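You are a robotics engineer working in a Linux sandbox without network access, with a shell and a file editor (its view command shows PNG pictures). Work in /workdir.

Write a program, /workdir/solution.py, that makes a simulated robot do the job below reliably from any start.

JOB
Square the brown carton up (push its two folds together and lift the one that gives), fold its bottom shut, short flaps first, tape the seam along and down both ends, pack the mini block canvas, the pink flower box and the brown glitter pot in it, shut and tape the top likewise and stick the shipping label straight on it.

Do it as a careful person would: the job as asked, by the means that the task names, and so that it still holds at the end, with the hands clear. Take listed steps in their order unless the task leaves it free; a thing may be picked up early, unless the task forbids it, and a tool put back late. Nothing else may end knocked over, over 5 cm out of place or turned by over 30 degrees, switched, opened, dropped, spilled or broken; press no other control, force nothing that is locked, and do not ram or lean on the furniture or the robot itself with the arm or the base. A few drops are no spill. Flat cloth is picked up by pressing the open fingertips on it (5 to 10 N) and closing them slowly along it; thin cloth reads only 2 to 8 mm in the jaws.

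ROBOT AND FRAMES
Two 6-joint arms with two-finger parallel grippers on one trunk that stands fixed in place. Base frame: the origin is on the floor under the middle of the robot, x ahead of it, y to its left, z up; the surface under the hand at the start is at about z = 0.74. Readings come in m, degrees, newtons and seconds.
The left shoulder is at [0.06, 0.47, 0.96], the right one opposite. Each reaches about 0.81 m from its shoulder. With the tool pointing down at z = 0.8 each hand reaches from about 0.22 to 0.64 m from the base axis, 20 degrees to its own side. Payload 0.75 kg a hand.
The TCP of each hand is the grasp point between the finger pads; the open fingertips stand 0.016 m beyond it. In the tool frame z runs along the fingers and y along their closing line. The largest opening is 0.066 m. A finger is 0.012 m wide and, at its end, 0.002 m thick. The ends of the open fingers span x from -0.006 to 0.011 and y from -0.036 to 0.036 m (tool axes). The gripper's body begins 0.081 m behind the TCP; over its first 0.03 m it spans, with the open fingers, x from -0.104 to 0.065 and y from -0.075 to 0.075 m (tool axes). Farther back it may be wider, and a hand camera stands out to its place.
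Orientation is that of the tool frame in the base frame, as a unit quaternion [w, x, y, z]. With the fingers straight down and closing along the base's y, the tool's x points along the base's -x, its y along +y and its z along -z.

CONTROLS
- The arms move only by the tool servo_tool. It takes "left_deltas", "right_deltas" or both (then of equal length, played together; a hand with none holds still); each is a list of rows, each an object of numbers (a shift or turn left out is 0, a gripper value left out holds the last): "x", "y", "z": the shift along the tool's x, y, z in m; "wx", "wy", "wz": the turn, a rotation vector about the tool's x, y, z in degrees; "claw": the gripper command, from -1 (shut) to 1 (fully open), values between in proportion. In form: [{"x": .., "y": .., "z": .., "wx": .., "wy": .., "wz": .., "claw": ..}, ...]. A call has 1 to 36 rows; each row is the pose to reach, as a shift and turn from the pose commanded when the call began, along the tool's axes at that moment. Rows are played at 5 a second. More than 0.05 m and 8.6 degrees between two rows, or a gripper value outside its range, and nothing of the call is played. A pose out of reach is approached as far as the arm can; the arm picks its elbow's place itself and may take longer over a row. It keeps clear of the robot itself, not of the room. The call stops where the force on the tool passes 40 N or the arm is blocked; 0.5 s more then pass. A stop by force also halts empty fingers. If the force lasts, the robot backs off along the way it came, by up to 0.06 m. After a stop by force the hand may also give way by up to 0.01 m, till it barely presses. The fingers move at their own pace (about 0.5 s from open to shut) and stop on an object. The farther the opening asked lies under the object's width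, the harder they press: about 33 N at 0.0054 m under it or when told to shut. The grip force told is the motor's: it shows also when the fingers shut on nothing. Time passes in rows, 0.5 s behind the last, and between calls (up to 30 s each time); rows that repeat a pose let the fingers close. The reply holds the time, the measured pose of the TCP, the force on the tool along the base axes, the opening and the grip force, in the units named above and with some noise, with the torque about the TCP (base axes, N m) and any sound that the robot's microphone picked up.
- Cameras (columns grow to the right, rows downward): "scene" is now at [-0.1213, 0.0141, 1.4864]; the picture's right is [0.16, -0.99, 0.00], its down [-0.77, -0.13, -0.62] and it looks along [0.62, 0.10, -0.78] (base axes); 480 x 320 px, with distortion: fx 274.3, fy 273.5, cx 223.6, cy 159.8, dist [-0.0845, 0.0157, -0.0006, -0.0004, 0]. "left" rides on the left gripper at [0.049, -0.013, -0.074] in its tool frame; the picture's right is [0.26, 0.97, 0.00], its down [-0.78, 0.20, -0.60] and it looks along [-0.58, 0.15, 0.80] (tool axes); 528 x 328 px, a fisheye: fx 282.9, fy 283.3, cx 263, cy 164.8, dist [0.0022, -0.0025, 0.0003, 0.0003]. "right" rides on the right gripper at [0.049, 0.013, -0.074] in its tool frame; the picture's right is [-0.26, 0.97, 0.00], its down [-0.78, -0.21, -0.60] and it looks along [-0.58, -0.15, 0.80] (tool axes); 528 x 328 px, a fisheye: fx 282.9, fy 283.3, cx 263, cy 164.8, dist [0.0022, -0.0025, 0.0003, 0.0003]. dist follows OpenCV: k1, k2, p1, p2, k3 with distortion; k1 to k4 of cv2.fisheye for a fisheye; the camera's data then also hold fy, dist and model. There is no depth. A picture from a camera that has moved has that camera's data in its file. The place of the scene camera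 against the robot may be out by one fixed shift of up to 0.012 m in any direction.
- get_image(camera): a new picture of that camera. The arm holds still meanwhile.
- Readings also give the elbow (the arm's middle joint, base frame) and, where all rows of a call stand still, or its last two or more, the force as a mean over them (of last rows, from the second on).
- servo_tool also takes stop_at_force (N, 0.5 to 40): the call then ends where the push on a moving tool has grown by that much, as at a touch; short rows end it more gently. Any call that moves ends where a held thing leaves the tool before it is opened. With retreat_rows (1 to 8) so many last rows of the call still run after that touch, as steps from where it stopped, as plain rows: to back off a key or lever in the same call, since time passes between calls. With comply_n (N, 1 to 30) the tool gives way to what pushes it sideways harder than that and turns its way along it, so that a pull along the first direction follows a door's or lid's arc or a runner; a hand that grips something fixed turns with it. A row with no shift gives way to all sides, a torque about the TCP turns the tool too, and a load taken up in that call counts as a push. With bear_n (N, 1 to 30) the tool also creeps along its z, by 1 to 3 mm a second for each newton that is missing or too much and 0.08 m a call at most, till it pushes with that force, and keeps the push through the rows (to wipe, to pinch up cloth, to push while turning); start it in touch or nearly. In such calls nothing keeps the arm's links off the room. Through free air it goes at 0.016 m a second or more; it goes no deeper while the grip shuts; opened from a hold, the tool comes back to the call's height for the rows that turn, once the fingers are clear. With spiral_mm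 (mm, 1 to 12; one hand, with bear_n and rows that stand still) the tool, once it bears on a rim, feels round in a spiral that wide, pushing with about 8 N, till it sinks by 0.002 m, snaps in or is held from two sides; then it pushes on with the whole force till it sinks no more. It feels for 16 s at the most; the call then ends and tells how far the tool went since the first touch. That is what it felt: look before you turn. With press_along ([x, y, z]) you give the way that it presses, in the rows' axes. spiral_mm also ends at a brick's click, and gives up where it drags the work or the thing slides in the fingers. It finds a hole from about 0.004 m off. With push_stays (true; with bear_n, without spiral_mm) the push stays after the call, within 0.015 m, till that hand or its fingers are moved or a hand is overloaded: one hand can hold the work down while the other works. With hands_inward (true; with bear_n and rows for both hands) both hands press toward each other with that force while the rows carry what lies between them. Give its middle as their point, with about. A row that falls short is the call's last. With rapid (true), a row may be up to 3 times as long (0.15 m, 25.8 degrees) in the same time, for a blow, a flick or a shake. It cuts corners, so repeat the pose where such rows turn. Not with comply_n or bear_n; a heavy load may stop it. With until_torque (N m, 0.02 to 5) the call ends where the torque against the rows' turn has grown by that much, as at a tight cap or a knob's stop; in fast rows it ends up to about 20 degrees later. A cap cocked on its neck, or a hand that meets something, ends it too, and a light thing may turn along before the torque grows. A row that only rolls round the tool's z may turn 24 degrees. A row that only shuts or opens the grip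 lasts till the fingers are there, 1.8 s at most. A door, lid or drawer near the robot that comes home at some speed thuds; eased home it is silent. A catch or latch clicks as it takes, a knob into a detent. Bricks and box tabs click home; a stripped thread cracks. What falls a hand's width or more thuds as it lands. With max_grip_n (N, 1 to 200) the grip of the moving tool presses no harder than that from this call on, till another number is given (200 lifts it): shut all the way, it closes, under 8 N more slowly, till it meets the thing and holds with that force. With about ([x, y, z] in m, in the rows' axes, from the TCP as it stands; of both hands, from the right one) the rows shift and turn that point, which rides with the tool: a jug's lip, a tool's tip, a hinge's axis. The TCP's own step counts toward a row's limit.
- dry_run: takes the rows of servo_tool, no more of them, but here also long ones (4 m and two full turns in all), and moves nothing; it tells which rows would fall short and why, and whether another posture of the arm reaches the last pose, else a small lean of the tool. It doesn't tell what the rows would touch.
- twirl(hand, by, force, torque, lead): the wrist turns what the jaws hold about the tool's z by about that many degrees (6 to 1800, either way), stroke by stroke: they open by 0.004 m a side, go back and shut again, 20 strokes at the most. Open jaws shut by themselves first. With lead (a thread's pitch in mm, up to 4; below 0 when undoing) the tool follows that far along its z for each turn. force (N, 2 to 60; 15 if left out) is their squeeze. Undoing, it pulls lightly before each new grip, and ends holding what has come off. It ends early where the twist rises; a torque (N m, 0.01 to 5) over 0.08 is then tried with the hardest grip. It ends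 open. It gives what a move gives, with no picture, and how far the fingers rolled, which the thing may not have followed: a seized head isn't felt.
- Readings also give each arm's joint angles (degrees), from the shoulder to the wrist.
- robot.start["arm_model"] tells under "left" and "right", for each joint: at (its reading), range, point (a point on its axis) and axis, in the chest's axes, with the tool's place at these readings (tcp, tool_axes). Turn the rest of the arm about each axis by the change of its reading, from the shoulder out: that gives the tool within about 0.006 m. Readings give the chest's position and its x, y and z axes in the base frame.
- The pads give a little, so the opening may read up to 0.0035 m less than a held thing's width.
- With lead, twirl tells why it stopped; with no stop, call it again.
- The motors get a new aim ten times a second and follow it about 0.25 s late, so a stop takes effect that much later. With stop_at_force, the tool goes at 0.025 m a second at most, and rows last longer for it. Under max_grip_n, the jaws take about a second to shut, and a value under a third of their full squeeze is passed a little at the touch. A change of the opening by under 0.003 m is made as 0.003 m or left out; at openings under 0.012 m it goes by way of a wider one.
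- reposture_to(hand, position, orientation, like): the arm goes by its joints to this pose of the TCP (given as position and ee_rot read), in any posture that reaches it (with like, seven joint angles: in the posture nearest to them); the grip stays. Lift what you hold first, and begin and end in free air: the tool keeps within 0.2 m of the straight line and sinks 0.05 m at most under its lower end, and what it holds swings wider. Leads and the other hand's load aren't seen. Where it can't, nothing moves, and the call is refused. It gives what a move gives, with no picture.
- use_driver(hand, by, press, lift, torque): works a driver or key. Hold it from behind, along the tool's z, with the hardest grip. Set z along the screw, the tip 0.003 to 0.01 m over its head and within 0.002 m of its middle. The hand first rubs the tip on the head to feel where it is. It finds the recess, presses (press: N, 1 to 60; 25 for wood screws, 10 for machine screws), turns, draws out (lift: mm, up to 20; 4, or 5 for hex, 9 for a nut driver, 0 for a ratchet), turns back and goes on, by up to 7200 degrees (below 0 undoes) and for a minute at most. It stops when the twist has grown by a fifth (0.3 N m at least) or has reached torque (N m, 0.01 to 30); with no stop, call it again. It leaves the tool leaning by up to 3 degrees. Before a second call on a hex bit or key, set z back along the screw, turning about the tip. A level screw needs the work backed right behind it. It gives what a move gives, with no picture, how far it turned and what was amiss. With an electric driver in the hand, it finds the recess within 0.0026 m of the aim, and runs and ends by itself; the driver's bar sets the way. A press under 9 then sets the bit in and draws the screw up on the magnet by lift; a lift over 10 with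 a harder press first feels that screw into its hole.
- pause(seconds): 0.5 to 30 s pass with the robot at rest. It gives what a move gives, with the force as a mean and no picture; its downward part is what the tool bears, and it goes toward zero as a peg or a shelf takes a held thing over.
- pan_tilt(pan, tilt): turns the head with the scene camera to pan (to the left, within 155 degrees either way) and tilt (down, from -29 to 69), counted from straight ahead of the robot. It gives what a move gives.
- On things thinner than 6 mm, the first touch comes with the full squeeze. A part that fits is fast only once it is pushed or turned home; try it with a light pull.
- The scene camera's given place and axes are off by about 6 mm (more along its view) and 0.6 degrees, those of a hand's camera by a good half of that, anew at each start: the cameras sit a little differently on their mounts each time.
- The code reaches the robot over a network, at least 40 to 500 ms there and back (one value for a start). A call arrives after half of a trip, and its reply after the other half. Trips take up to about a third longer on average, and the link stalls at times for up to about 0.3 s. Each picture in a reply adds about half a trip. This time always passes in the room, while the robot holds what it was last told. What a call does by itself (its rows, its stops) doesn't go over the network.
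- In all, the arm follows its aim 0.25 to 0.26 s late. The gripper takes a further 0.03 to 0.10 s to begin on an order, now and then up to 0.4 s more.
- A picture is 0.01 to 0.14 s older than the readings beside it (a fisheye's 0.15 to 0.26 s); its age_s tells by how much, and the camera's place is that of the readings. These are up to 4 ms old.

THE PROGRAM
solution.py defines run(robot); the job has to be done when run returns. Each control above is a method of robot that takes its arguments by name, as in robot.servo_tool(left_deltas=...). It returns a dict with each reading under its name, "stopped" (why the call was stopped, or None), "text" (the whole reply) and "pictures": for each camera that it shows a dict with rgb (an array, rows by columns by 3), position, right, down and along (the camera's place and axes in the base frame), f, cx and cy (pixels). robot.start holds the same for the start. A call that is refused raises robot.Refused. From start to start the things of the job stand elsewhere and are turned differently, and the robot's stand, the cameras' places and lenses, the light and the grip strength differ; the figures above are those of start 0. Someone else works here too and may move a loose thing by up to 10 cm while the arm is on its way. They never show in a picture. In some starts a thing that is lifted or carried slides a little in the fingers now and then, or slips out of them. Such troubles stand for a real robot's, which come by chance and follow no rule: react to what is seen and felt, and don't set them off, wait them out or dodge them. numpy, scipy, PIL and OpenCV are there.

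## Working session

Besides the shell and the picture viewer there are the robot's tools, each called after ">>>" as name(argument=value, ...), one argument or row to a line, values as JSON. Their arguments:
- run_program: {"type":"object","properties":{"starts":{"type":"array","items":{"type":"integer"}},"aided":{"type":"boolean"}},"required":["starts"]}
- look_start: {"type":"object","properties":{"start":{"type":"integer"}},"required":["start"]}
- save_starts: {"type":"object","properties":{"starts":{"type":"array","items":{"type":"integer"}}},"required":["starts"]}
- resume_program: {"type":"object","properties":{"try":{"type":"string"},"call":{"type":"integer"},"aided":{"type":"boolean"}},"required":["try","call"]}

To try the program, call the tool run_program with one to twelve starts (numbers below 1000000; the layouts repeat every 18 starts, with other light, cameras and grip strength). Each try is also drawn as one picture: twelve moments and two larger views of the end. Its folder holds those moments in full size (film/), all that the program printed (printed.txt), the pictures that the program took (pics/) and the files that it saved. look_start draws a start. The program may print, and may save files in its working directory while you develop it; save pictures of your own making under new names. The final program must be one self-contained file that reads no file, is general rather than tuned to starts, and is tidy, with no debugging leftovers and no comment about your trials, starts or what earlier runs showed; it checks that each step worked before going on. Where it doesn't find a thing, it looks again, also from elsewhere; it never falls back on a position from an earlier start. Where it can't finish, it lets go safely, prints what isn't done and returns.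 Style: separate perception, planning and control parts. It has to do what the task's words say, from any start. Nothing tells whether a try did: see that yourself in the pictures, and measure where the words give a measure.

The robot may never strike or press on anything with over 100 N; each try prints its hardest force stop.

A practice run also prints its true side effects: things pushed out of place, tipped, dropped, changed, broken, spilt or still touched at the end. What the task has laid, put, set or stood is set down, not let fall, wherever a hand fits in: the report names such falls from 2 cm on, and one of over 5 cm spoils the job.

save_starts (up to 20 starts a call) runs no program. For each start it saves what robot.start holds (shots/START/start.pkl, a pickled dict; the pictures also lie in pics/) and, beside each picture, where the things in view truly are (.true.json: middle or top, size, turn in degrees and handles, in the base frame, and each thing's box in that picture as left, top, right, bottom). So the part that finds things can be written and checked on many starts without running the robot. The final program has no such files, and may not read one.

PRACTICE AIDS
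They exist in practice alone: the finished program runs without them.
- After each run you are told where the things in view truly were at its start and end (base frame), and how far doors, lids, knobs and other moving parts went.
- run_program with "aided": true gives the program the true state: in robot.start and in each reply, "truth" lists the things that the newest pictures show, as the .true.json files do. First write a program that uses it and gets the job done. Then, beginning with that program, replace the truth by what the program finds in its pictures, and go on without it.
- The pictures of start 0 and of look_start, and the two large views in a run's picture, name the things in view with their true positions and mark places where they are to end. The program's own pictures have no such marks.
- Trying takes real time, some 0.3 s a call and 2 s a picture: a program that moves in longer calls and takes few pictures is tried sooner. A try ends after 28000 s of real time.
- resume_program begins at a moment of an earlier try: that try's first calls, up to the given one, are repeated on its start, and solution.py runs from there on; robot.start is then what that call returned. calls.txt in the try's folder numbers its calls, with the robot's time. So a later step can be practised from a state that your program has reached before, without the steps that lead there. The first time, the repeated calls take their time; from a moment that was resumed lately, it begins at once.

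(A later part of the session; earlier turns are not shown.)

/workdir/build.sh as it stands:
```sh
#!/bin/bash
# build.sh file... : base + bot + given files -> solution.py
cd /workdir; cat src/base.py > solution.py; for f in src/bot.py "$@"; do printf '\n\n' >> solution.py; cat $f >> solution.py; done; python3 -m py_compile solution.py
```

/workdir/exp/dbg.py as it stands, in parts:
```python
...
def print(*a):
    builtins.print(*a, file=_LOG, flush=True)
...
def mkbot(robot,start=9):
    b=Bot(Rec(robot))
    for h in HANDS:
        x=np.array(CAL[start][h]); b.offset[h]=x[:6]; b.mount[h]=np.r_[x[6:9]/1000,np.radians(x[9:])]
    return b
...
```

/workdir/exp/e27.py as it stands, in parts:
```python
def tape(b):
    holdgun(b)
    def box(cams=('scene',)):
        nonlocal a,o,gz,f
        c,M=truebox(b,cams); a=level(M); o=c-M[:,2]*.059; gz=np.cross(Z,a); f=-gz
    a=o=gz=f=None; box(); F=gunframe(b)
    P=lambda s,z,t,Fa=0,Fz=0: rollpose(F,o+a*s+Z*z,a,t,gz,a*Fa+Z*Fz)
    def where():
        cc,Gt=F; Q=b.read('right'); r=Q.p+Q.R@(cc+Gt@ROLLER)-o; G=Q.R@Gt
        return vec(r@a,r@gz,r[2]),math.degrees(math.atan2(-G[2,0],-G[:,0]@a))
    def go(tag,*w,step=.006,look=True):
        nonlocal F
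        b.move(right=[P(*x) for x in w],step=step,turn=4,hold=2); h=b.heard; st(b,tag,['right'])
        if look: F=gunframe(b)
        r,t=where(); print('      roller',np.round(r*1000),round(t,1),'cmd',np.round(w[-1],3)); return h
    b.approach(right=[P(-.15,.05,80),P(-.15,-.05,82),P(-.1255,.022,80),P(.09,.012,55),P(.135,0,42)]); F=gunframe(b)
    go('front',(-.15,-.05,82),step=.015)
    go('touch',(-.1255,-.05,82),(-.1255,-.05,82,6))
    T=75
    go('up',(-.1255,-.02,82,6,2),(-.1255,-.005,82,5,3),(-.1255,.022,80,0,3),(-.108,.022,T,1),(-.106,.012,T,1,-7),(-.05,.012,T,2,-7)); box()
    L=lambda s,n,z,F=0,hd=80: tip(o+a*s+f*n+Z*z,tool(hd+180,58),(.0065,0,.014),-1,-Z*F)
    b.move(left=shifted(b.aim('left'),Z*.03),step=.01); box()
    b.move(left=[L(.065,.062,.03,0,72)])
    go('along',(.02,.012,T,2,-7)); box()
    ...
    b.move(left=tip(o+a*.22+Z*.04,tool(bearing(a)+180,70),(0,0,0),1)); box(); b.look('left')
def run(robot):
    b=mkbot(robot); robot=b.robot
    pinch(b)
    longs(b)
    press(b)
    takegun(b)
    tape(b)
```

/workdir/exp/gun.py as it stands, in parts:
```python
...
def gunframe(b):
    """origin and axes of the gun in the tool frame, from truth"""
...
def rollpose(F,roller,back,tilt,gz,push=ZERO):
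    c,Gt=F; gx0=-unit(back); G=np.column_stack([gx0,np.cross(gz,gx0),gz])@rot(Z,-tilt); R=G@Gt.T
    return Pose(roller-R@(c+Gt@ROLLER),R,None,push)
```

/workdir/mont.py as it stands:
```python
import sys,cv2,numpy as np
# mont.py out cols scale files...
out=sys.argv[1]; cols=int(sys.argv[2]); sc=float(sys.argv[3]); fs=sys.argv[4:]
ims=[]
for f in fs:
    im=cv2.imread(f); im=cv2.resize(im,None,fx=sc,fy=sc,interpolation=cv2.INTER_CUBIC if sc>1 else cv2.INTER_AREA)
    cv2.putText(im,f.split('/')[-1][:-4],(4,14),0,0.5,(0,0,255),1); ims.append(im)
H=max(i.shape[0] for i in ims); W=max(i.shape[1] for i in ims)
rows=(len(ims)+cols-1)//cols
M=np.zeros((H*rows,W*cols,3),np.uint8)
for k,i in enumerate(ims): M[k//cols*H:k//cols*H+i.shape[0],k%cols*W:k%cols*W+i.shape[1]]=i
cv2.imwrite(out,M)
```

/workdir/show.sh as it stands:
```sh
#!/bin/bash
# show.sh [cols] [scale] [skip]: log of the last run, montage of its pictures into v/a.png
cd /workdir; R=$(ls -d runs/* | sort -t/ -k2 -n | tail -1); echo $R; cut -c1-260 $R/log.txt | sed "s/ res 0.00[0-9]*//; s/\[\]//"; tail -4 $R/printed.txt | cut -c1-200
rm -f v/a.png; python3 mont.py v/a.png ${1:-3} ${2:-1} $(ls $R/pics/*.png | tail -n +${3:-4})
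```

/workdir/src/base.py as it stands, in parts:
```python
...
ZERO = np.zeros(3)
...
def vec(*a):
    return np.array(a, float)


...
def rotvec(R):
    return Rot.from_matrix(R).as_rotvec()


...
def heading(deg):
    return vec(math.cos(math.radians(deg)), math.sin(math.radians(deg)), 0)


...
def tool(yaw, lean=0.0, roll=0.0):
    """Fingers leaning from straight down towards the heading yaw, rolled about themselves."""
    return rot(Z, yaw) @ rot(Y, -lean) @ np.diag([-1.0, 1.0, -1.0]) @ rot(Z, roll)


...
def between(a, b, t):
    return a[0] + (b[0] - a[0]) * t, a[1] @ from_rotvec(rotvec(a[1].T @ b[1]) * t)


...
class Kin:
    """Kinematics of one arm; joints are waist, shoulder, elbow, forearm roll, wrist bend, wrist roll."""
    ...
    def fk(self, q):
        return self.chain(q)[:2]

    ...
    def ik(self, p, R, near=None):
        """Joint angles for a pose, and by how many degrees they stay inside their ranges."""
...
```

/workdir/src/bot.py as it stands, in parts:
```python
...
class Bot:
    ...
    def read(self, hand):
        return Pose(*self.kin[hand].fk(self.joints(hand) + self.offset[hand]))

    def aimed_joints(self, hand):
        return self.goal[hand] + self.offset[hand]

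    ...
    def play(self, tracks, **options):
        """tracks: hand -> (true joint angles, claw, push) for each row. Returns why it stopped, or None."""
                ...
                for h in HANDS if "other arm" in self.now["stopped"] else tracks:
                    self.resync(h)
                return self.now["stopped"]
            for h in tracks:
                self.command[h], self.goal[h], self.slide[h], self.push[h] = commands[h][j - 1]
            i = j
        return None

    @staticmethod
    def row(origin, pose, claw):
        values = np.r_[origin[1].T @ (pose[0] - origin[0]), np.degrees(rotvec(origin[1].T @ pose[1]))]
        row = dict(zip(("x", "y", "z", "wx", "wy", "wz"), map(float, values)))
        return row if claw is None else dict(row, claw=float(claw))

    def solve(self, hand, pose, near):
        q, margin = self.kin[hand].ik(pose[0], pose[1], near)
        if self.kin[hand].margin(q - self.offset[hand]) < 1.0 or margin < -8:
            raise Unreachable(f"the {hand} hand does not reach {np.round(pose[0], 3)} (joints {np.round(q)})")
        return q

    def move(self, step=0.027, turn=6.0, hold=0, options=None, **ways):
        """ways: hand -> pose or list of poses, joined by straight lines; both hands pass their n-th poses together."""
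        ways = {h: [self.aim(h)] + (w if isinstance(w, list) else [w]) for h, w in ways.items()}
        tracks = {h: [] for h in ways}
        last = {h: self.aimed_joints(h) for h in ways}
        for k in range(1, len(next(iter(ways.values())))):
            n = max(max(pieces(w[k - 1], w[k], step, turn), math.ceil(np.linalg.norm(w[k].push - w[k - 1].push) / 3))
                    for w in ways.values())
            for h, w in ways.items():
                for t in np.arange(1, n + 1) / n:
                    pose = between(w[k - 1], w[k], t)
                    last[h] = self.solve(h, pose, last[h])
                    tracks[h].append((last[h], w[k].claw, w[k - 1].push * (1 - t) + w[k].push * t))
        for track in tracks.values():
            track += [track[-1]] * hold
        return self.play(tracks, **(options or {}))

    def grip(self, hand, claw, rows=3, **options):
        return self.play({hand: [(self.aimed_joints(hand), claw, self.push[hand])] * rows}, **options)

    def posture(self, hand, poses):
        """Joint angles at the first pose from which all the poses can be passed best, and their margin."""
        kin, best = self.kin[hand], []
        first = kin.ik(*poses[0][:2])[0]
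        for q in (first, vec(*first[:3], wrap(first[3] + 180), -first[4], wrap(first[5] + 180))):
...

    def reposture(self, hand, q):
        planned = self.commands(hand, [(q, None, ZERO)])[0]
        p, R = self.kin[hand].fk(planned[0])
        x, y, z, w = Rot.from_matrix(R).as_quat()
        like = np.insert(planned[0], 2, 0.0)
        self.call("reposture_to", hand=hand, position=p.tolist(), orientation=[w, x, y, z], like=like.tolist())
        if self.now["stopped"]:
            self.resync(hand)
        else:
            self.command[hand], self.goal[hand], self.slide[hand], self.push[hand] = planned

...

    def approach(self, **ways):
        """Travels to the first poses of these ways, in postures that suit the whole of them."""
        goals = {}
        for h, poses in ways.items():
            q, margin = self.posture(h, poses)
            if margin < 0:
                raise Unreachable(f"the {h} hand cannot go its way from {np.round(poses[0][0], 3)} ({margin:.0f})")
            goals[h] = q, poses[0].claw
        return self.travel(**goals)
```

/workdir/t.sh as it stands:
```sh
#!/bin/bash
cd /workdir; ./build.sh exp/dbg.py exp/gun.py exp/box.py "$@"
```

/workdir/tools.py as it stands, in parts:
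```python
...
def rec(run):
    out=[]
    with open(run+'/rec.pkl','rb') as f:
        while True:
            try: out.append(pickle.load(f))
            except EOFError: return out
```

```bash
cd /workdir && ./show.sh 4 1 20
```

```text
runs/053_start9
    box [ 0.384 -0.186  0.876] a [-0.239  0.971  0.   ] u [-0. -0. -1.]  bBf=0 bw=90 fBf=1 ftf=1 lBf=80 ltf=-0 lw=90 rBf=79 rtf=0 rw=90 
[down] t=85.5 n=6 | r p[ 0.415 -0.27   0.915] e[-0.  2.  3.] r[ 0.1 -0.2  0.2] F[1.7 0.8 4.9] g0.066 
[shut] t=88.2 n=7 STOP=stopped in row 9 (right hand): the held thing left the tool; the commanded pose is now the | r p[ 0.42  -0.287  0.914] e[0. 0. 0.] r[0. 0. 0.] F[2.5 0.9 0.8] g0.0114 
    box [ 0.379 -0.186  0.876] a [-0.272  0.962 -0.001] u [ 0.002 -0.001 -1.   ]  bBf=0 btf=0 bw=92 fBf=1 ftf=1 lBf=80 lw=88 rBf=165 rtf=0 rw=88 
    box [ 0.381 -0.192  0.876] a [-0.272  0.962 -0.001] u [ 0.001 -0.001 -1.   ]  bBf=0 btf=0 bw=92 fBf=1 lBf=80 ltf=-0 lw=88 rBf=96 rtf=0 rw=88 
[down] t=101.0 n=13 | r p[ 0.366 -0.099  0.914] e[0. 2. 1.] r[0.3 0.2 0.3] F[-0.2  1.2  6.2] g0.066 
[shut] t=104.0 n=14 STOP=stopped in row 9 (right hand): the held thing left the tool; the commanded pose is now the | r p[ 0.364 -0.084  0.912] e[0. 0. 0.] r[0. 0. 0.] F[-3.4 -3.5 -0.5] g0.0095 
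    box [ 0.382 -0.191  0.876] a [-0.266  0.964  0.001] u [-0.002  0.001 -1.   ]  bBf=0 btf=0 bw=92 fBf=1 ftf=1 lBf=168 ltf=-0 lw=88 rBf=96 rw=88 
    box [ 0.38  -0.185  0.876] a [-0.278  0.961  0.001] u [-0.001  0.001 -1.   ]  bBf=0 btf=0 bw=92 fBf=1 ftf=1 lBf=98 ltf=-0 lw=88 rBf=96 rw=88 
    box [ 0.38  -0.185  0.876] a [-0.278  0.961  0.001] u [-0.001  0.001 -1.   ]  bBf=0 btf=0 bw=92 fBf=1 ftf=1 lBf=98 ltf=-0 lw=88 rBf=96 rw=88 
[appr] t=114.3 n=20 | l p[ 0.463 -0.032  1.028] e[ 6. -6. -4.] r[ 0.5 -0.1 -0.3] F[-11.9   7.7  -2. ] g0.0 | r p[ 0.24  -0.192  1.06 ] e[-1.  2. -2.] r[0.2 0.1 0.4] F[0.7 7.3 2.3] g0.066 
[ready] t=115.8 n=21 | l p[ 0.474 -0.124  0.996] e[ 1. -8. -6.] r[ 0.5  0.2 -0.7] F[-16.1  15.5  -1.6] g0.0 | r p[ 0.256 -0.188  1.001] e[ 1.  2. -1.] r[0.1 0.1 0.4] F[-0.8 -0.3  4. ] g0.066 
[45] t=119.3 n=22 | l p[ 0.421 -0.134  0.987] e[13.  0.  1.] r[ 0.3 -0.4  0. ] F[ 17.  -11.1   4.2] g0.0 | r p[ 0.317 -0.166  0.982] e[-7.  4. -6.] r[-0.4  0.2  1.4] F[-11.1  -7.8   2.3] g0.0658 
    box [ 0.378 -0.184  0.876] a [-0.296  0.955 -0.   ] u [-0. -0. -1.]  bBf=41 bw=90 fBf=46 ftf=-0 lBf=98 ltf=-0 lw=90 rBf=96 rtf=0 rw=90 
[90] t=122.5 n=24 | l p[ 0.387 -0.15   0.949] e[ -3. -10.   2.] r[-0.3  0.2 -1. ] F[ 1.  -0.2 13.5] g0.0 | r p[ 0.345 -0.164  0.95 ] e[-0. -0. -5.] r[-0.2  0.1  0.3] F[1.  1.5 8.7] g0.066 
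    box [ 0.383 -0.183  0.876] a [-0.295  0.956 -0.   ] u [-0.002 -0.001 -1.   ]  bBf=91 bw=90 fBf=91 ftf=0 lBf=98 ltf=-0 lw=90 rBf=97 rtf=0 rw=90 
[rel] t=126.2 n=26 | l p[ 0.424 -0.138  0.987] e[ 3. -8. -8.] r[ 0.6  0.  -0.4] F[-13.3  14.6  -0.5] g0.0 | r p[ 0.309 -0.172  0.996] e[-0.  2. -1.] r[-0.1  0.2  0.3] F[ 5.1  8.7 -2.1] g0.066 
    box [ 0.377 -0.183  0.876] a [-0.293  0.956  0.001] u [-0.001  0.001 -1.   ]  bBf=48 bw=91 fBf=47 ftf=1 lBf=98 ltf=-0 lw=89 rBf=96 rtf=0 rw=89 
    box [ 0.377 -0.183  0.876] a [-0.293  0.956  0.001] u [-0.001  0.001 -1.   ]  bBf=48 bw=91 fBf=47 ftf=1 lBf=98 ltf=-0 lw=89 rBf=96 rtf=0 rw=89 
[pressed] t=134.3 n=32 | l p[ 0.351 -0.115  0.951] e[-3. -8.  2.] r[ 0.3  0.1 -1.1] F[ 3.  -2.6 24.7] g0.066 
    box [ 0.377 -0.183  0.876] a [-0.292  0.957  0.001] u [-0.001  0.    -1.   ]  bBf=91 bw=91 fBf=91 ftf=1 lBf=98 ltf=-0 lw=89 rBf=96 rtf=0 rw=89 
[lift] t=146.5 n=40 STOP=stopped in row 7 (right hand): the held thing left the tool; the commanded pose is now the | r p[ 0.426 -0.537  0.867] e[0. 0. 0.] r[0. 0. 0.] F[ 1.6 -1.   1.4] g0.0 
[lift] t=156.4 n=47 | r p[ 0.404 -0.559  0.861] e[ 0. -1.  0.] r[-0.4  0.1  0.1] F[  1.6  -0.7 -10.1] g0.0216 
   in hand [-2.  1. -1.]
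    box [ 0.377 -0.183  0.876] a [-0.292  0.957  0.002] u [-0.001  0.002 -1.   ]  bBf=86 bw=91 fBf=84 ftf=1 lBf=98 ltf=-0 lw=89 rBf=96 rw=89 
   gun lean 35.4 tcp [-48. -14. -10.]
    ~~~~~~~~~~^^^^^^^^^^^^^^^^^^^^^^^^^^^^^^^^^^^^^^^^^^^^^^^^^^^^^^^^^^^^^^^^^^^^^^^^^^^^^^^^^^^^^^
  File "solution.py", line 399, in approach
    raise Unreachable(f"the {h} hand cannot go its way from {np.round(poses[0][0], 3)} ({margin:.0f})")
<run_path>.Unreachable: the right hand cannot go its way from [ 0.431 -0.327  1.177] (-2)Traceback (most recent call last):
  File "/workdir/mont.py", line 8, in <module>
    H=max(i.shape[0] for i in ims); W=max(i.shape[1] for i in ims)
ValueError: max() iterable argument is empty
```

```bash
cd /workdir && cat r4.py reach.py tools.py | head -90; cat > r5.py <<'E'
from tools import *
exec(open('exp/gun.py').read())
K=Kin('right')
def way(x,y,hd,lean,top=.9345):
    F=(-tool(0,lean).T@GRIP,tool(0,lean).T); a=heading(hd); o=vec(x,y,top)
    P=lambda s,z,t: rollpose(F,o+a*s+Z*z,a,t,np.cross(Z,a))
    return [P(-.15,.05,80),P(-.15,-.05,82),P(-.1255,.022,80),P(-.05,.012,75),P(.02,.012,75),P(.09,.012,55),P(.135,0,42),P(.1255,-.058,42),P(.1255,-.058,66)]
np.set_printoptions(precision=0,suppress=True,linewidth=200)
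for x,y,hd in ((.377,-.183,107),(.42,-.15,135)):
  for lean in (26,35):
    W=way(x,y,hd,lean); q=K.ik(*W[0][:2])[0]; print(x,y,hd,lean)
    for a,b in zip(W[:1]+W,W):
        for t in np.linspace(0,1,30): q,m=K.ik(*between(a,b,t),q)
        print('  ',q,round(m))
E
python3 r5.py
```

```text
from reach import *
def way(cx,cy,hd,TOP,lean=27,t0=82,t1=42):
    a=heading(hd); gz=np.cross(Z,a); o=vec(cx,cy,TOP); Gt=tool(0,lean).T; F=(-Gt@GRIP,Gt)
    P=lambda s,z,t: rollpose(F,o+a*s+Z*z,a,t,gz)
    return [P(-.145,-.05,t0),P(-.1255,.022,t0),P(.09,.012,55),P(.135,.012,t1),P(.1255,-.055,t1)]
if __name__=='__main__':
  for TOP in (.9345,.8585):
    for lean in (35,26):
      for cx in (.38,.40):
        print('top',TOP,'lean',lean,'cx',cx,'   cy=-.14 .. -.22')
        for hd in (96,100,104,108):
            print('   ',hd,' | '.join('%4.0f %.3f'%path('right',way(cx,cy,hd,TOP,lean))[:2] for cy in (-.14,-.16,-.18,-.20,-.22)))
from tools import *
exec(open('exp/gun.py').read())
def tip(p,R,off,claw=None,push=ZERO): return Pose(p-R@vec(*off),R,claw,push)
K={h:Kin(h) for h in HANDS}
def path(h,poses):
    kin=K[h]; first=kin.ik(*poses[0][:2])[0]; out=[]
    for q in (first, vec(*first[:3], wrap(first[3] + 180), -first[4], wrap(first[5] + 180))):
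        track,worst,ext=[q],1e3,0
        for a,b in zip(poses[:1]+poses,poses):
            n=pieces(a,b,.04,10)
            for t in np.arange(1,n+1)/n:
                p,R=between(a,b,t); q,m=kin.ik(p,R,track[-1]); worst=min(worst,m,45-np.abs(q-track[-1]).max()); track.append(q)
                ext=max(ext,np.linalg.norm(p-R[:,2]*.2-kin.shoulder))
        out.append((worst,ext,np.array(track)))
    return max(out,key=lambda o:o[0])
if __name__=='__main__':
  for TOP in (.9345,.8585):
    for hd in (100,110,120,130):
        print('top',TOP,'hd',hd)
        for cx in (.38,.42):
            row=''
            for cy in (-.14,-.18,-.22,-.26):
                a=heading(hd); gz=np.cross(Z,a); f=-gz; o=vec(cx,cy,TOP); Gt=tool(0,27).T; F=(-Gt@GRIP,Gt)
                P=lambda s,z,t: rollpose(F,o+a*s+Z*z,a,t,gz)
                r=path('right',[P(-.15,-.05,82),P(-.1255,.022,80),P(.09,.012,55),P(.135,.012,35),P(.1255,-.055,30)])
                l1=path('left',[tip(o+a*.07,tool(hd+180,55),(.0065,0,.016))])
                l2=path('left',[tip(o+a*.065+f*.062,tool(hd-38+180,58),(.0065,0,.014))])
                row+=f' | {cy:.2f} R {r[0]:4.0f} {r[1]:.3f} L {l1[1]:.3f} {l2[1]:.3f}'
            print('  ',cx,row)
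import sys,json,glob,pickle; sys.path.insert(0,'/workdir/src')
from base import *
np.set_printoptions(precision=4, suppress=True, linewidth=200)
def load(png):
    d=json.load(open(png[:-4]+'.json')); d['rgb']=cv2.imread(png)[:,:,::-1].copy(); return View(d)
def ortho(v,z,c,size,res=0.0005,yaw=0,grid=0.02):
    n=(np.array(size)/res).astype(int)
    a,b=np.meshgrid((np.arange(n[0])-n[0]/2)*res,-(np.arange(n[1])-n[1]/2)*res)
    P=np.array([c[0],c[1],z])+a[...,None]*heading(yaw)+b[...,None]*heading(yaw+90)
    uv=v.project(P).astype(np.float32)
    im=cv2.remap(v.rgb[:,:,::-1],uv[...,0],uv[...,1],cv2.INTER_CUBIC)
    if grid:
        for i in range(-30,31):
            for j in range(-30,31):
                x=int(n[0]/2+i*grid/res); y=int(n[1]/2+j*grid/res)
                cv2.circle(im,(x,y),3 if i==j==0 else (2 if i%5==0 or j%5==0 else 1),(255,0,0),-1)
    return im
def last(k=-1): return sorted(glob.glob('/workdir/runs/*'),key=lambda s:(int(s.split('/')[-1].split('_')[0]),s))[k]
def rec(run):
    out=[]
    with open(run+'/rec.pkl','rb') as f:
        while True:
            try: out.append(pickle.load(f))
            except EOFError: return out
0.377 -0.183 107 26
   [  29.  -26.  115.  -30.   31. -157.] 18
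   [  26.  -23.  133.  -60.   14. -124.] 45
   [  35.  -25.  120.  -44.   30. -141.] 34
   [  55.  -15.  114.  -63.   46. -119.] 56
   [  65.   -6.  105.  -65.   55. -114.] 61
   [  79.   20.   77.  -70.   76. -127.] 48
   [  84.   41.   50.  -73.   86. -141.] 29
   [  83.   41.   62.  -74.   83. -130.] 29
   [  78.   19.   87.  -71.   68. -108.] 51
0.377 -0.183 107 35
   [  29.  -23.  108.  -23.   43. -164.] 11
   [  27.  -22.  126.  -31.   25. -152.] 23
   [  35.  -22.  112.  -32.   41. -153.] 22
   [  54.  -13.  107.  -50.   53. -131.] 44
   [  64.   -4.   97.  -53.   61. -125.] 50
   [  78.   24.   66.  -62.   84. -134.] 41
   [  83.   52.   25.  -69.   98. -154.] 5
   [  82.   47.   47.  -67.   91. -139.] 23
   [  77.   21.   79.  -60.   73. -117.] 49
0.42 -0.15 135 26
   [ 17.  -2.  92.  40.  34. 124.] 51
   [ 16.   2. 107.  69.  25.  92.] 68
   [ 21.  -3.  99.  41.  27. 122.] 53
   [ 37.  -8. 107.   1.  16. 162.] 13
   [ 50.  -8. 107. -35.  20. 202.] -27
   [ 77.   2. 101. -73.  46. 230.] -55
   [ 88.  15.  92. -80.  60. 230.] -55
   [ 87.  18. 100. -87.  58. 242.] -67
   [ 75.   4. 109. -80.  38. 250.] -75
0.42 -0.15 135 35
   [ 19.   1.  84.  23.  44. 139.] 36
   [ 17.   3. 100.  39.  29. 122.] 53
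   [ 22.  -1.  92.  22.  37. 141.] 34
   [ 39.  -6. 100.  -7.  30. 170.] 5
   [ 51.  -6. 100. -25.  34. 193.] -18
   [ 77.   5.  92. -61.  55. 219.] -44
   [ 88.  19.  83. -70.  68. 221.] -46
   [ 87.  21.  91. -75.  64. 231.] -56
   [ 75.   6. 101. -62.  44. 233.] -58
```

```bash
cd /workdir && python3 - <<'E'
s=open('exp/e27.py').read()
s=s.replace("a=o=gz=f=None; box(); F=gunframe(b)","a=o=gz=f=None; box(); F=(-tool(0,28).T@GRIP,tool(0,28).T)")
s=s.replace("b.approach(right=[P(-.15,.05,80),","b.approach(right=[P(-.16,.03,70),")
s=s[:s.index("def run")]+"""def run(robot):
    b=mkbot(robot); robot=b.robot
    tape(b)
"""
open('exp/e28.py','w').write(s)
E
tail -3 runs/053_start9/calls.txt; ./t.sh exp/e28.py; python3 sim.py runs/053_start9 2>&1 | tail -3
```

```text
85 156.6 s get_image
86 156.9 s get_image
87 157.2 s get_image
ok 65 s
```

>>> resume_program(
  try="053_start9",
  call=87,
  aided=true,
)

```text
start 9: the program crashed; ended at 162 s after 5 calls; force stops 1, the hardest at 43 N; side effects: order carton back bottom is still touched; order carton front bottom is still touched; picture: runs/054_start9/film.png
truly, at the start (base frame, m): brown carton middle [0.435, -0.09, 0.742], turned -90.0 degrees; mini block canvas middle [0.35, 0.1, 0.757], turned -87.0 degrees; brown carton inside top [0.385, -0.09, 0.823], turned -90.0 degrees; pink flower box middle [0.408, 0.21, 0.757], turned -159.0 degrees; brown glitter pot middle [0.517, 0.065, 0.76], turned 143.0 degrees; shipping label middle [0.545, 0.175, 0.815], turned -90.0 degrees; label feeder middle [0.571, 0.175, 0.777], turned -90.0 degrees; brown carton left bottom flap middle [0.343, -0.06, 0.748], turned to 0.0 degrees (shut 90.0, open 0.0); brown carton back bottom flap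 middle [0.339, -0.25, 0.751], turned to 0.0 degrees (shut 90.0, open 0.0); brown carton front bottom flap middle [0.339, -0.09, 0.742], turned to 0.0 degrees (shut 90.0, open 0.0); brown carton left wall middle [0.435, -0.06, 0.748], turned to 2.0 degrees (shut 90.0, open 0.0); brown carton back wall middle [0.435, -0.25, 0.751], turned to 178.0 degrees (shut 90.0, open 0.0); brown carton left top flap middle [0.527, -0.06, 0.748], turned to 0.0 degrees (shut 90.0, open 0.0); brown carton front top flap middle [0.531, -0.09, 0.742], turned to 0.0 degrees (shut 90.0, open 0.0); brown carton back top flap middle [0.531, -0.25, 0.751], turned to 0.0 degrees (shut 90.0, open 0.0)
truly, at the end (base frame, m): brown carton middle [0.299, -0.206, 0.876], turned -73.0 degrees; mini block canvas middle [0.35, 0.1, 0.757], turned -87.0 degrees; brown carton inside top [0.377, -0.182, 0.926], turned -73.0 degrees; pink flower box middle [0.408, 0.21, 0.757], turned -159.0 degrees; brown glitter pot middle [0.517, 0.065, 0.76], turned 143.0 degrees; shipping label middle [0.545, 0.175, 0.815], turned -90.0 degrees; brown carton left bottom flap middle [0.355, -0.115, 0.922], turned to 98.3 degrees (shut 90.0, open 0.0); brown carton front bottom flap middle [0.337, -0.194, 0.936], turned to 84.2 degrees (shut 90.0, open 0.0); brown carton back bottom flap middle [0.417, -0.172, 0.935], turned to 85.7 degrees (shut 90.0, open 0.0); brown carton left wall middle [0.344, -0.076, 0.876], turned to 89.0 degrees (shut 90.0, open 0.0); brown carton back wall middle [0.456, -0.16, 0.876], turned to 91.0 degrees (shut 90.0, open 0.0); brown carton right bottom flap middle [0.399, -0.251, 0.924], turned to 96.2 degrees (shut 90.0, open 0.0); brown carton left top flap middle [0.344, -0.076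, 0.784], turned to -0.0 degrees (shut 90.0, open 0.0); brown carton right wall middle [0.411, -0.29, 0.876], turned to 89.0 degrees (shut 90.0, open 0.0); brown carton front top flap middle [0.3, -0.206, 0.78], turned to 1.2 degrees (shut 90.0, open 0.0); label feeder middle [0.571, 0.175, 0.777], turned -90.0 degrees
truly, parts that move: brown carton left bottom flap turns from 90 (shut) to 0 (open) degrees: 0 at the start, 0 to 168.6 on the way, 98.3 at the end; brown carton back bottom flap turns from 90 (shut) to 0 (open) degrees: 0 at the start, 0 to 90.8 on the way, 85.7 at the end; brown carton front bottom flap turns from 90 (shut) to 0 (open) degrees: 0 at the start, 0 to 90.7 on the way, 84.2 at the end; brown carton left wall turns from 90 (shut) to 0 (open) degrees: 2 at the start, 2 to 90.2 on the way, 89 at the end; brown carton back wall turns from 90 (shut) to 0 (open) degrees: 178 at the start, 89.8 to 178 on the way, 91 at the end; brown carton left top flap turns from 90 (shut) to 0 (open) degrees: 0 at the start, 0 to 0 on the way, -0 at the end; brown carton front top flap turns from 90 (shut) to 0 (open) degrees: 0 at the start, -0.3 to 1.2 on the way, 1.2 at the end; brown carton back top flap turns from 90 (shut) to 0 (open) degrees: 0 at the start, 0 to 6.1 on the way, 1.5 at the end
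Traceback (most recent call last):
  File "solution.py", line 678, in run
    tape(b)
    ~~~~^^^
  File "solution.py", line 651, in tape
    b.approach(right=[P(-.16,.03,70),P(-.15,-.05,82),P(-.1255,.022,80),P(.09,.012,55),P(.135,0,42)]); F=gunframe(b)
                                                                                                        ~~~~~~~~^^^
  File "solution.py", line 513, in gunframe
    P=b.read('right'); c=P.R.T@(g['centre']-P.p); d=P.R.T@(np.array(g['centre'])-g['handles'][0])
                                ~^^^^^^^^^^
TypeError: 'NoneType' object is not subscriptable
```

```bash
cd /workdir && ./show.sh 4 1 1 | sed 's/ltf=.*rw=[0-9]*//'
```

```text
runs/054_start9
    box [ 0.377 -0.183  0.876] a [-0.292  0.957  0.002] u [-0.001  0.002 -1.   ]  bBf=86 bw=91 fBf=84 ftf=1 lBf=98  
  File "solution.py", line 513, in gunframe
    P=b.read('right'); c=P.R.T@(g['centre']-P.p); d=P.R.T@(np.array(g['centre'])-g['handles'][0])
                                ~^^^^^^^^^^
TypeError: 'NoneType' object is not subscriptable
```

```bash
cd /workdir && python3 - <<'E'
from tools import *
R=rec('runs/054_start9')
for n,k,o in R:
    if n not in('note','get_image'): print(n,o['time'],o['right_position'],o['right_joint angles'],o['right_finger_gap'],o['stopped'], k if n=='reposture_to' else '')
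E
ls runs/054_start9/film | tail -3
```

```text
start 156.2 [0.4196, -0.5694, 0.9091] [-25.0, -5.1, 0.0, 137.8, -118.3, -20.6, 92.7] 0.0 None 
reposture_to 160.5 [0.425, -0.3091, 1.1584] [37.7, -23.5, 0.0, 116.1, -50.2, 38.5, -141.4] 0.0 None {'hand': 'right', 'position': [0.4231928094194411, -0.3092351471341951, 1.1719774540281076], 'orientation': [np.float64(0.06036893156474939), np.float64(0.8203998274558509), np.float64(0.1833167325923661), np.float64(0.5382329335555373)], 'like': [37.742247067965124, -24.346386560313707, 0.0, 114.9788315566366, -49.6503392726321, 38.690612075403344, -142.18201671605078]}
servo_tool 161.4 [0.425, -0.3092, 1.1584] [37.7, -23.5, 0.0, 116.1, -50.2, 38.5, -141.4] 0.0 None 
09_155s.png
10_162s.png
11_162s.png
```

View /workdir/runs/054_start9/film.png

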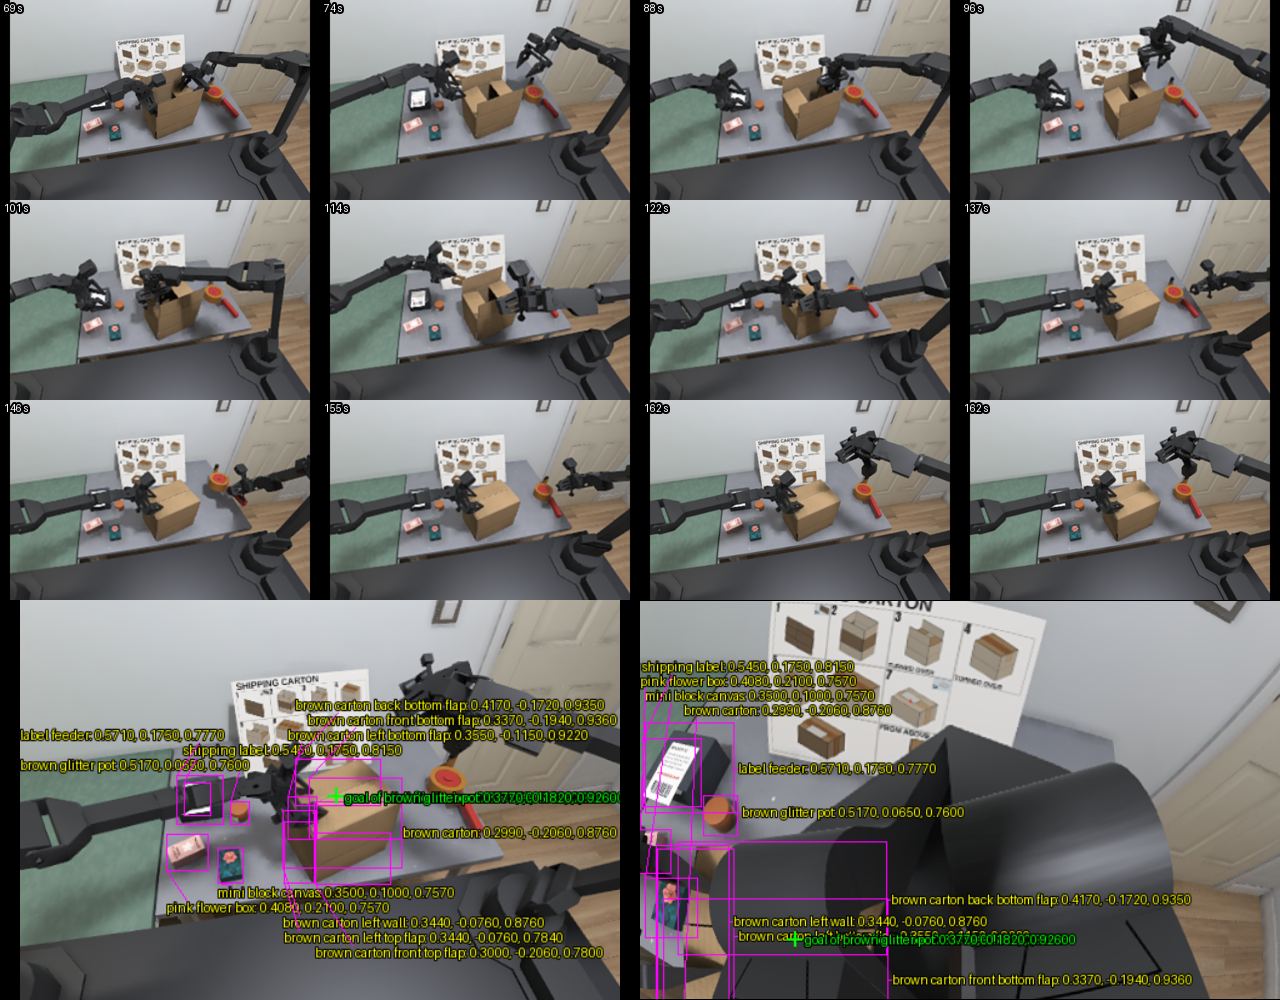

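```bash
cd /workdir && sed -i 's/^    tape(b)$/    takegun(b); tape(b)/' exp/e28.py && ./t.sh exp/e28.py; sed -n 67,72p runs/053_start9/calls.txt
```

```text
67 130.5 s servo_tool
68 131.6 s servo_tool
69 134.3 s servo_tool
70 134.5 s get_image
71 137.4 s reposture_to
72 138.4 s servo_tool
```

>>> resume_program(
  try="053_start9",
  call=69,
  aided=true,
)

```text
start 9: the program crashed; ended at 146 s after 10 calls; force stops 0; side effects: order carton back bottom is still touched; order carton front bottom is still touched; tape gun is still touched; picture: runs/055_start9/film.png
truly, at the start (base frame, m): brown carton middle [0.435, -0.09, 0.742], turned -90.0 degrees; mini block canvas middle [0.35, 0.1, 0.757], turned -87.0 degrees; brown carton inside top [0.385, -0.09, 0.823], turned -90.0 degrees; pink flower box middle [0.408, 0.21, 0.757], turned -159.0 degrees; brown glitter pot middle [0.517, 0.065, 0.76], turned 143.0 degrees; shipping label middle [0.545, 0.175, 0.815], turned -90.0 degrees; label feeder middle [0.571, 0.175, 0.777], turned -90.0 degrees; brown carton left bottom flap middle [0.343, -0.06, 0.748], turned to 0.0 degrees (shut 90.0, open 0.0); brown carton back bottom flap middle [0.339, -0.25, 0.751], turned to 0.0 degrees (shut 90.0, open 0.0); brown carton front bottom flap middle [0.339, -0.09, 0.742], turned to 0.0 degrees (shut 90.0, open 0.0); brown carton left wall middle [0.435, -0.06, 0.748], turned to 2.0 degrees (shut 90.0, open 0.0); brown carton back wall middle [0.435, -0.25, 0.751], turned to 178.0 degrees (shut 90.0, open 0.0); brown carton left top flap middle [0.527, -0.06, 0.748], turned to 0.0 degrees (shut 90.0, open 0.0); brown carton front top flap middle [0.531, -0.09, 0.742], turned to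 0.0 degrees (shut 90.0, open 0.0); brown carton back top flap middle [0.531, -0.25, 0.751], turned to 0.0 degrees (shut 90.0, open 0.0)
truly, at the end (base frame, m): brown carton middle [0.299, -0.206, 0.876], turned -73.0 degrees; mini block canvas middle [0.35, 0.1, 0.757], turned -87.0 degrees; brown carton inside top [0.377, -0.182, 0.926], turned -73.0 degrees; pink flower box middle [0.408, 0.21, 0.757], turned -159.0 degrees; brown glitter pot middle [0.517, 0.065, 0.76], turned 143.0 degrees; shipping label middle [0.545, 0.175, 0.815], turned -90.0 degrees; brown carton left bottom flap middle [0.355, -0.115, 0.922], turned to 98.3 degrees (shut 90.0, open 0.0); red tape gun middle [0.464, -0.513, 0.87], turned 10.0 degrees; brown carton front bottom flap middle [0.338, -0.194, 0.932], turned to 90.7 degrees (shut 90.0, open 0.0); brown carton left wall middle [0.344, -0.076, 0.876], turned to 89.0 degrees (shut 90.0, open 0.0); brown carton back bottom flap middle [0.417, -0.172, 0.932], turned to 90.6 degrees (shut 90.0, open 0.0); brown carton back wall middle [0.456, -0.16, 0.876], turned to 91.0 degrees (shut 90.0, open 0.0); brown carton right bottom flap middle [0.399, -0.251, 0.924], turned to 96.2 degrees (shut 90.0, open 0.0); brown carton left top flap middle [0.344, -0.076, 0.784], turned to -0.0 degrees (shut 90.0, open 0.0); brown carton right wall middle [0.411, -0.29, 0.876], turned to 89.0 degrees (shut 90.0, open 0.0); brown carton front top flap middle [0.3, -0.206, 0.78], turned to 1.2 degrees (shut 90.0, open 0.0)
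truly, parts that move: brown carton left bottom flap turns from 90 (shut) to 0 (open) degrees: 0 at the start, 0 to 168.6 on the way, 98.3 at the end; brown carton back bottom flap turns from 90 (shut) to 0 (open) degrees: 0 at the start, 0 to 90.8 on the way, 90.6 at the end; brown carton front bottom flap turns from 90 (shut) to 0 (open) degrees: 0 at the start, 0 to 90.7 on the way, 90.7 at the end; brown carton left wall turns from 90 (shut) to 0 (open) degrees: 2 at the start, 2 to 90.2 on the way, 89 at the end; brown carton back wall turns from 90 (shut) to 0 (open) degrees: 178 at the start, 89.8 to 178 on the way, 91 at the end; brown carton left top flap turns from 90 (shut) to 0 (open) degrees: 0 at the start, 0 to 0 on the way, -0 at the end; brown carton front top flap turns from 90 (shut) to 0 (open) degrees: 0 at the start, -0.3 to 1.2 on the way, 1.2 at the end; brown carton back top flap turns from 90 (shut) to 0 (open) degrees: 0 at the start, 0 to 6.1 on the way, 1.5 at the end
Traceback (most recent call last):
  File "solution.py", line 678, in run
    takegun(b); tape(b)
                ~~~~^^^
  File "solution.py", line 651, in tape
    b.approach(right=[P(-.16,.03,70),P(-.15,-.05,82),P(-.1255,.022,80),P(.09,.012,55),P(.135,0,42)]); F=gunframe(b)
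    ~~~~~~~~~~^^^^^^^^^^^^^^^^^^^^^^^^^^^^^^^^^^^^^^^^^^^^^^^^^^^^^^^^^^^^^^^^^^^^^^^^^^^^^^^^^^^^^^
  File "solution.py", line 401, in approach
    return self.travel(**goals)
           ~~~~~~~~~~~^^^^^^^^^
  File "solution.py", line 382, in travel
    self.reposture(h, q)
    ~~~~~~~~~~~~~~^^^^^^
  File "solution.py", line 371, in reposture
    self.call("reposture_to", hand=hand, position=p.tolist(), orientation=[w, x, y, z], like=like.tolist())
    ~~~~~~~~~^^^^^^^^^^^^^^^^^^^^^^^^^^^^^^^^^^^^^^^^^^^^^^^^^^^^^^^^^^^^^^^^^^^^^^^^^^^^^^^^^^^^^^^^^^^^^^
  File "solution.py", line 278, in call
    reply = getattr(self.robot, name)(**arguments)
  File "solution.py", line 435, in call
    out = fn(**k); self.n += 1
Refused: it found no way there; nothing moved
```

```bash
cd /workdir && ./show.sh 4 1 1 | sed 's/lBf=.*rw=[0-9]*//'
```

```text
runs/055_start9
[lift] t=145.7 n=7 | r p[ 0.421 -0.536  0.861] e[-0. -1.  1.] r[-0.1 -0.  -0.1] F[ 0.6  0.3 -9.4] g0.0217 
   in hand [ 0.  1. -0.]
    box [ 0.377 -0.183  0.876] a [-0.292  0.957  0.002] u [-0.001  0.002 -1.   ]  bBf=91 bw=91 fBf=91 ftf=1  
           ~~~~~~~~~~~~^^
Refused: it found no way there; nothing moved
```

```bash
cd /workdir && python3 - <<'E'
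s=open('src/bot.py').read()
i=s.index("    def reposture("); j=s.index("    def approach(")
s=s[:i]+'''    @staticmethod
    def joint_line(start, end):
        """A line between two postures on which the forearm rolls only while the wrist is bent."""
        t = np.linspace(0, 1, 41)[:, None]
        line = start + (end - start) * t
        if np.abs(line[:, 4]).max() < 20 and abs(end[3] - start[3]) > 10:
            line[:, 4] += np.copysign(25, line[20, 4]) * np.sin(np.pi * t[:, 0])
        rolled = np.cumsum(np.clip(np.abs(line[:, 4]) - 6, 0.01, 20) * (t[:, 0] > 0))
        lag = (rolled / rolled[-1] - t[:, 0]) * (end[3] - start[3])
        line[:, 3] += lag
        line[:, 5] = np.clip(line[:, 5] - lag, -172, 172)
        line[[0, -1]] = start, end
        return line

    def travel(self, **goals):
        """Goes by the joints, through free air; goals: hand -> (joint angles, claw)."""
        lines = {h: self.joint_line(self.aimed_joints(h), q) for h, (q, _) in goals.items()}
        cost = np.full(40, 0.01)
        for h, line in lines.items():
            poses = [self.kin[h].fk(q) for q in line]
            for k, (a, b) in enumerate(zip(poses, poses[1:])):
                cost[k] = max(cost[k], np.linalg.norm(b[0] - a[0]) / 0.04, np.abs(line[k + 1] - line[k]).max() / 8,
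                              np.degrees(np.linalg.norm(rotvec(a[1].T @ b[1]))) / 7.5)
        spent = np.r_[0, np.cumsum(cost)]
        marks = np.linspace(0, spent[-1], math.ceil(spent[-1]) + 1)[1:]
        return self.play({h: [(vec(*(np.interp(m, spent, j) for j in line.T)), goals[h][1], ZERO) for m in marks]
                          for h, line in lines.items()})

'''+s[j:]
s=s.replace("""            for h, w in ways.items():
                for t in np.arange(1, n + 1) / n:
                    pose = between(w[k - 1], w[k], t)
                    last[h] = self.solve(h, pose, last[h])
                    tracks[h].append((last[h], w[k].claw, w[k - 1].push * (1 - t) + w[k].push * t))
""","""            t, dt = 0.0, 1 / n
            while t < 1 - 1e-6:
                u = min(t + dt, 1.0)
                q = {h: self.solve(h, between(w[k - 1], w[k], u), last[h]) for h, w in ways.items()}
                if max(np.abs(q[h] - last[h]).max() for h in ways) > 10 and dt > 0.1 / n:
                    dt /= 2
                    continue
                for h, w in ways.items():
                    tracks[h].append((q[h], w[k].claw, w[k - 1].push * (1 - u) + w[k].push * u))
                last, t, dt = q, u, min(2 * dt, 1 / n)
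""")
open('src/bot.py','w').write(s)
E
./t.sh exp/e28.py; python3 sim.py runs/053_start9 32 2>&1 | tail -3
```

```text
WARN right [ 0.501 -0.491  0.985] [ -3.  -6. 130. -70.   0.   3.] [  -5.   -5.  131. -108.   -2.   46.] 48
WARN right [ 0.505 -0.483  0.999] [  -1.   -7.  129. -104.    2.   30.] [ -3.  -6. 130. -70.   0.   3.] 49
ok 84 s
```

>>> resume_program(
  try="053_start9",
  call=69,
  aided=true,
)

```text
start 9: the program ran to its end; ended at 229 s after 65 calls; force stops 0; side effects: tape gun is still touched; picture: runs/056_start9/film.png
truly, at the start (base frame, m): brown carton middle [0.435, -0.09, 0.742], turned -90.0 degrees; mini block canvas middle [0.35, 0.1, 0.757], turned -87.0 degrees; brown carton inside top [0.385, -0.09, 0.823], turned -90.0 degrees; pink flower box middle [0.408, 0.21, 0.757], turned -159.0 degrees; brown glitter pot middle [0.517, 0.065, 0.76], turned 143.0 degrees; shipping label middle [0.545, 0.175, 0.815], turned -90.0 degrees; label feeder middle [0.571, 0.175, 0.777], turned -90.0 degrees; brown carton left bottom flap middle [0.343, -0.06, 0.748], turned to 0.0 degrees (shut 90.0, open 0.0); brown carton back bottom flap middle [0.339, -0.25, 0.751], turned to 0.0 degrees (shut 90.0, open 0.0); brown carton front bottom flap middle [0.339, -0.09, 0.742], turned to 0.0 degrees (shut 90.0, open 0.0); brown carton left wall middle [0.435, -0.06, 0.748], turned to 2.0 degrees (shut 90.0, open 0.0); brown carton back wall middle [0.435, -0.25, 0.751], turned to 178.0 degrees (shut 90.0, open 0.0); brown carton left top flap middle [0.527, -0.06, 0.748], turned to 0.0 degrees (shut 90.0, open 0.0); brown carton front top flap middle [0.531, -0.09, 0.742], turned to 0.0 degrees (shut 90.0, open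 0.0); brown carton back top flap middle [0.531, -0.25, 0.751], turned to 0.0 degrees (shut 90.0, open 0.0)
truly, at the end (base frame, m): brown carton middle [0.299, -0.206, 0.876], turned -73.0 degrees; mini block canvas middle [0.35, 0.1, 0.757], turned -87.0 degrees; brown carton inside top [0.377, -0.182, 0.926], turned -73.0 degrees; pink flower box middle [0.408, 0.21, 0.757], turned -159.0 degrees; brown glitter pot middle [0.517, 0.065, 0.76], turned 143.0 degrees; shipping label middle [0.545, 0.175, 0.815], turned -90.0 degrees; red tape gun middle [0.406, -0.277, 1.2], turned -72.0 degrees; brown carton left wall middle [0.344, -0.076, 0.876], turned to 89.0 degrees (shut 90.0, open 0.0); brown carton left bottom flap middle [0.356, -0.115, 0.922], turned to 98.3 degrees (shut 90.0, open 0.0); brown carton left top flap middle [0.344, -0.076, 0.784], turned to -0.0 degrees (shut 90.0, open 0.0); brown carton back bottom flap middle [0.417, -0.172, 0.932], turned to 90.8 degrees (shut 90.0, open 0.0); brown carton front bottom flap middle [0.338, -0.194, 0.932], turned to 90.6 degrees (shut 90.0, open 0.0); brown carton back wall middle [0.456, -0.16, 0.876], turned to 91.0 degrees (shut 90.0, open 0.0); brown carton right bottom flap middle [0.399, -0.252, 0.92], turned to 101.2 degrees (shut 90.0, open 0.0); brown carton back top flap middle [0.455, -0.16, 0.78], turned to 1.4 degrees (shut 90.0, open 0.0); brown carton front top flap middle [0.3, -0.206, 0.78], turned to 1.2 degrees (shut 90.0, open 0.0)
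truly, parts that move: brown carton left bottom flap turns from 90 (shut) to 0 (open) degrees: 0 at the start, 0 to 98.3 on the way, 98.3 at the end; brown carton back bottom flap turns from 90 (shut) to 0 (open) degrees: 0 at the start, 0 to 90.8 on the way, 90.8 at the end; brown carton front bottom flap turns from 90 (shut) to 0 (open) degrees: 0 at the start, 0 to 90.7 on the way, 90.6 at the end; brown carton left wall turns from 90 (shut) to 0 (open) degrees: 2 at the start, 2 to 89 on the way, 89 at the end; brown carton back wall turns from 90 (shut) to 0 (open) degrees: 178 at the start, 91 to 178 on the way, 91 at the end; brown carton left top flap turns from 90 (shut) to 0 (open) degrees: 0 at the start, 0 to 0 on the way, -0 at the end; brown carton front top flap turns from 90 (shut) to 0 (open) degrees: 0 at the start, 0 to 1.2 on the way, 1.2 at the end; brown carton back top flap turns from 90 (shut) to 0 (open) degrees: 0 at the start, 0 to 1.4 on the way, 1.4 at the end
```

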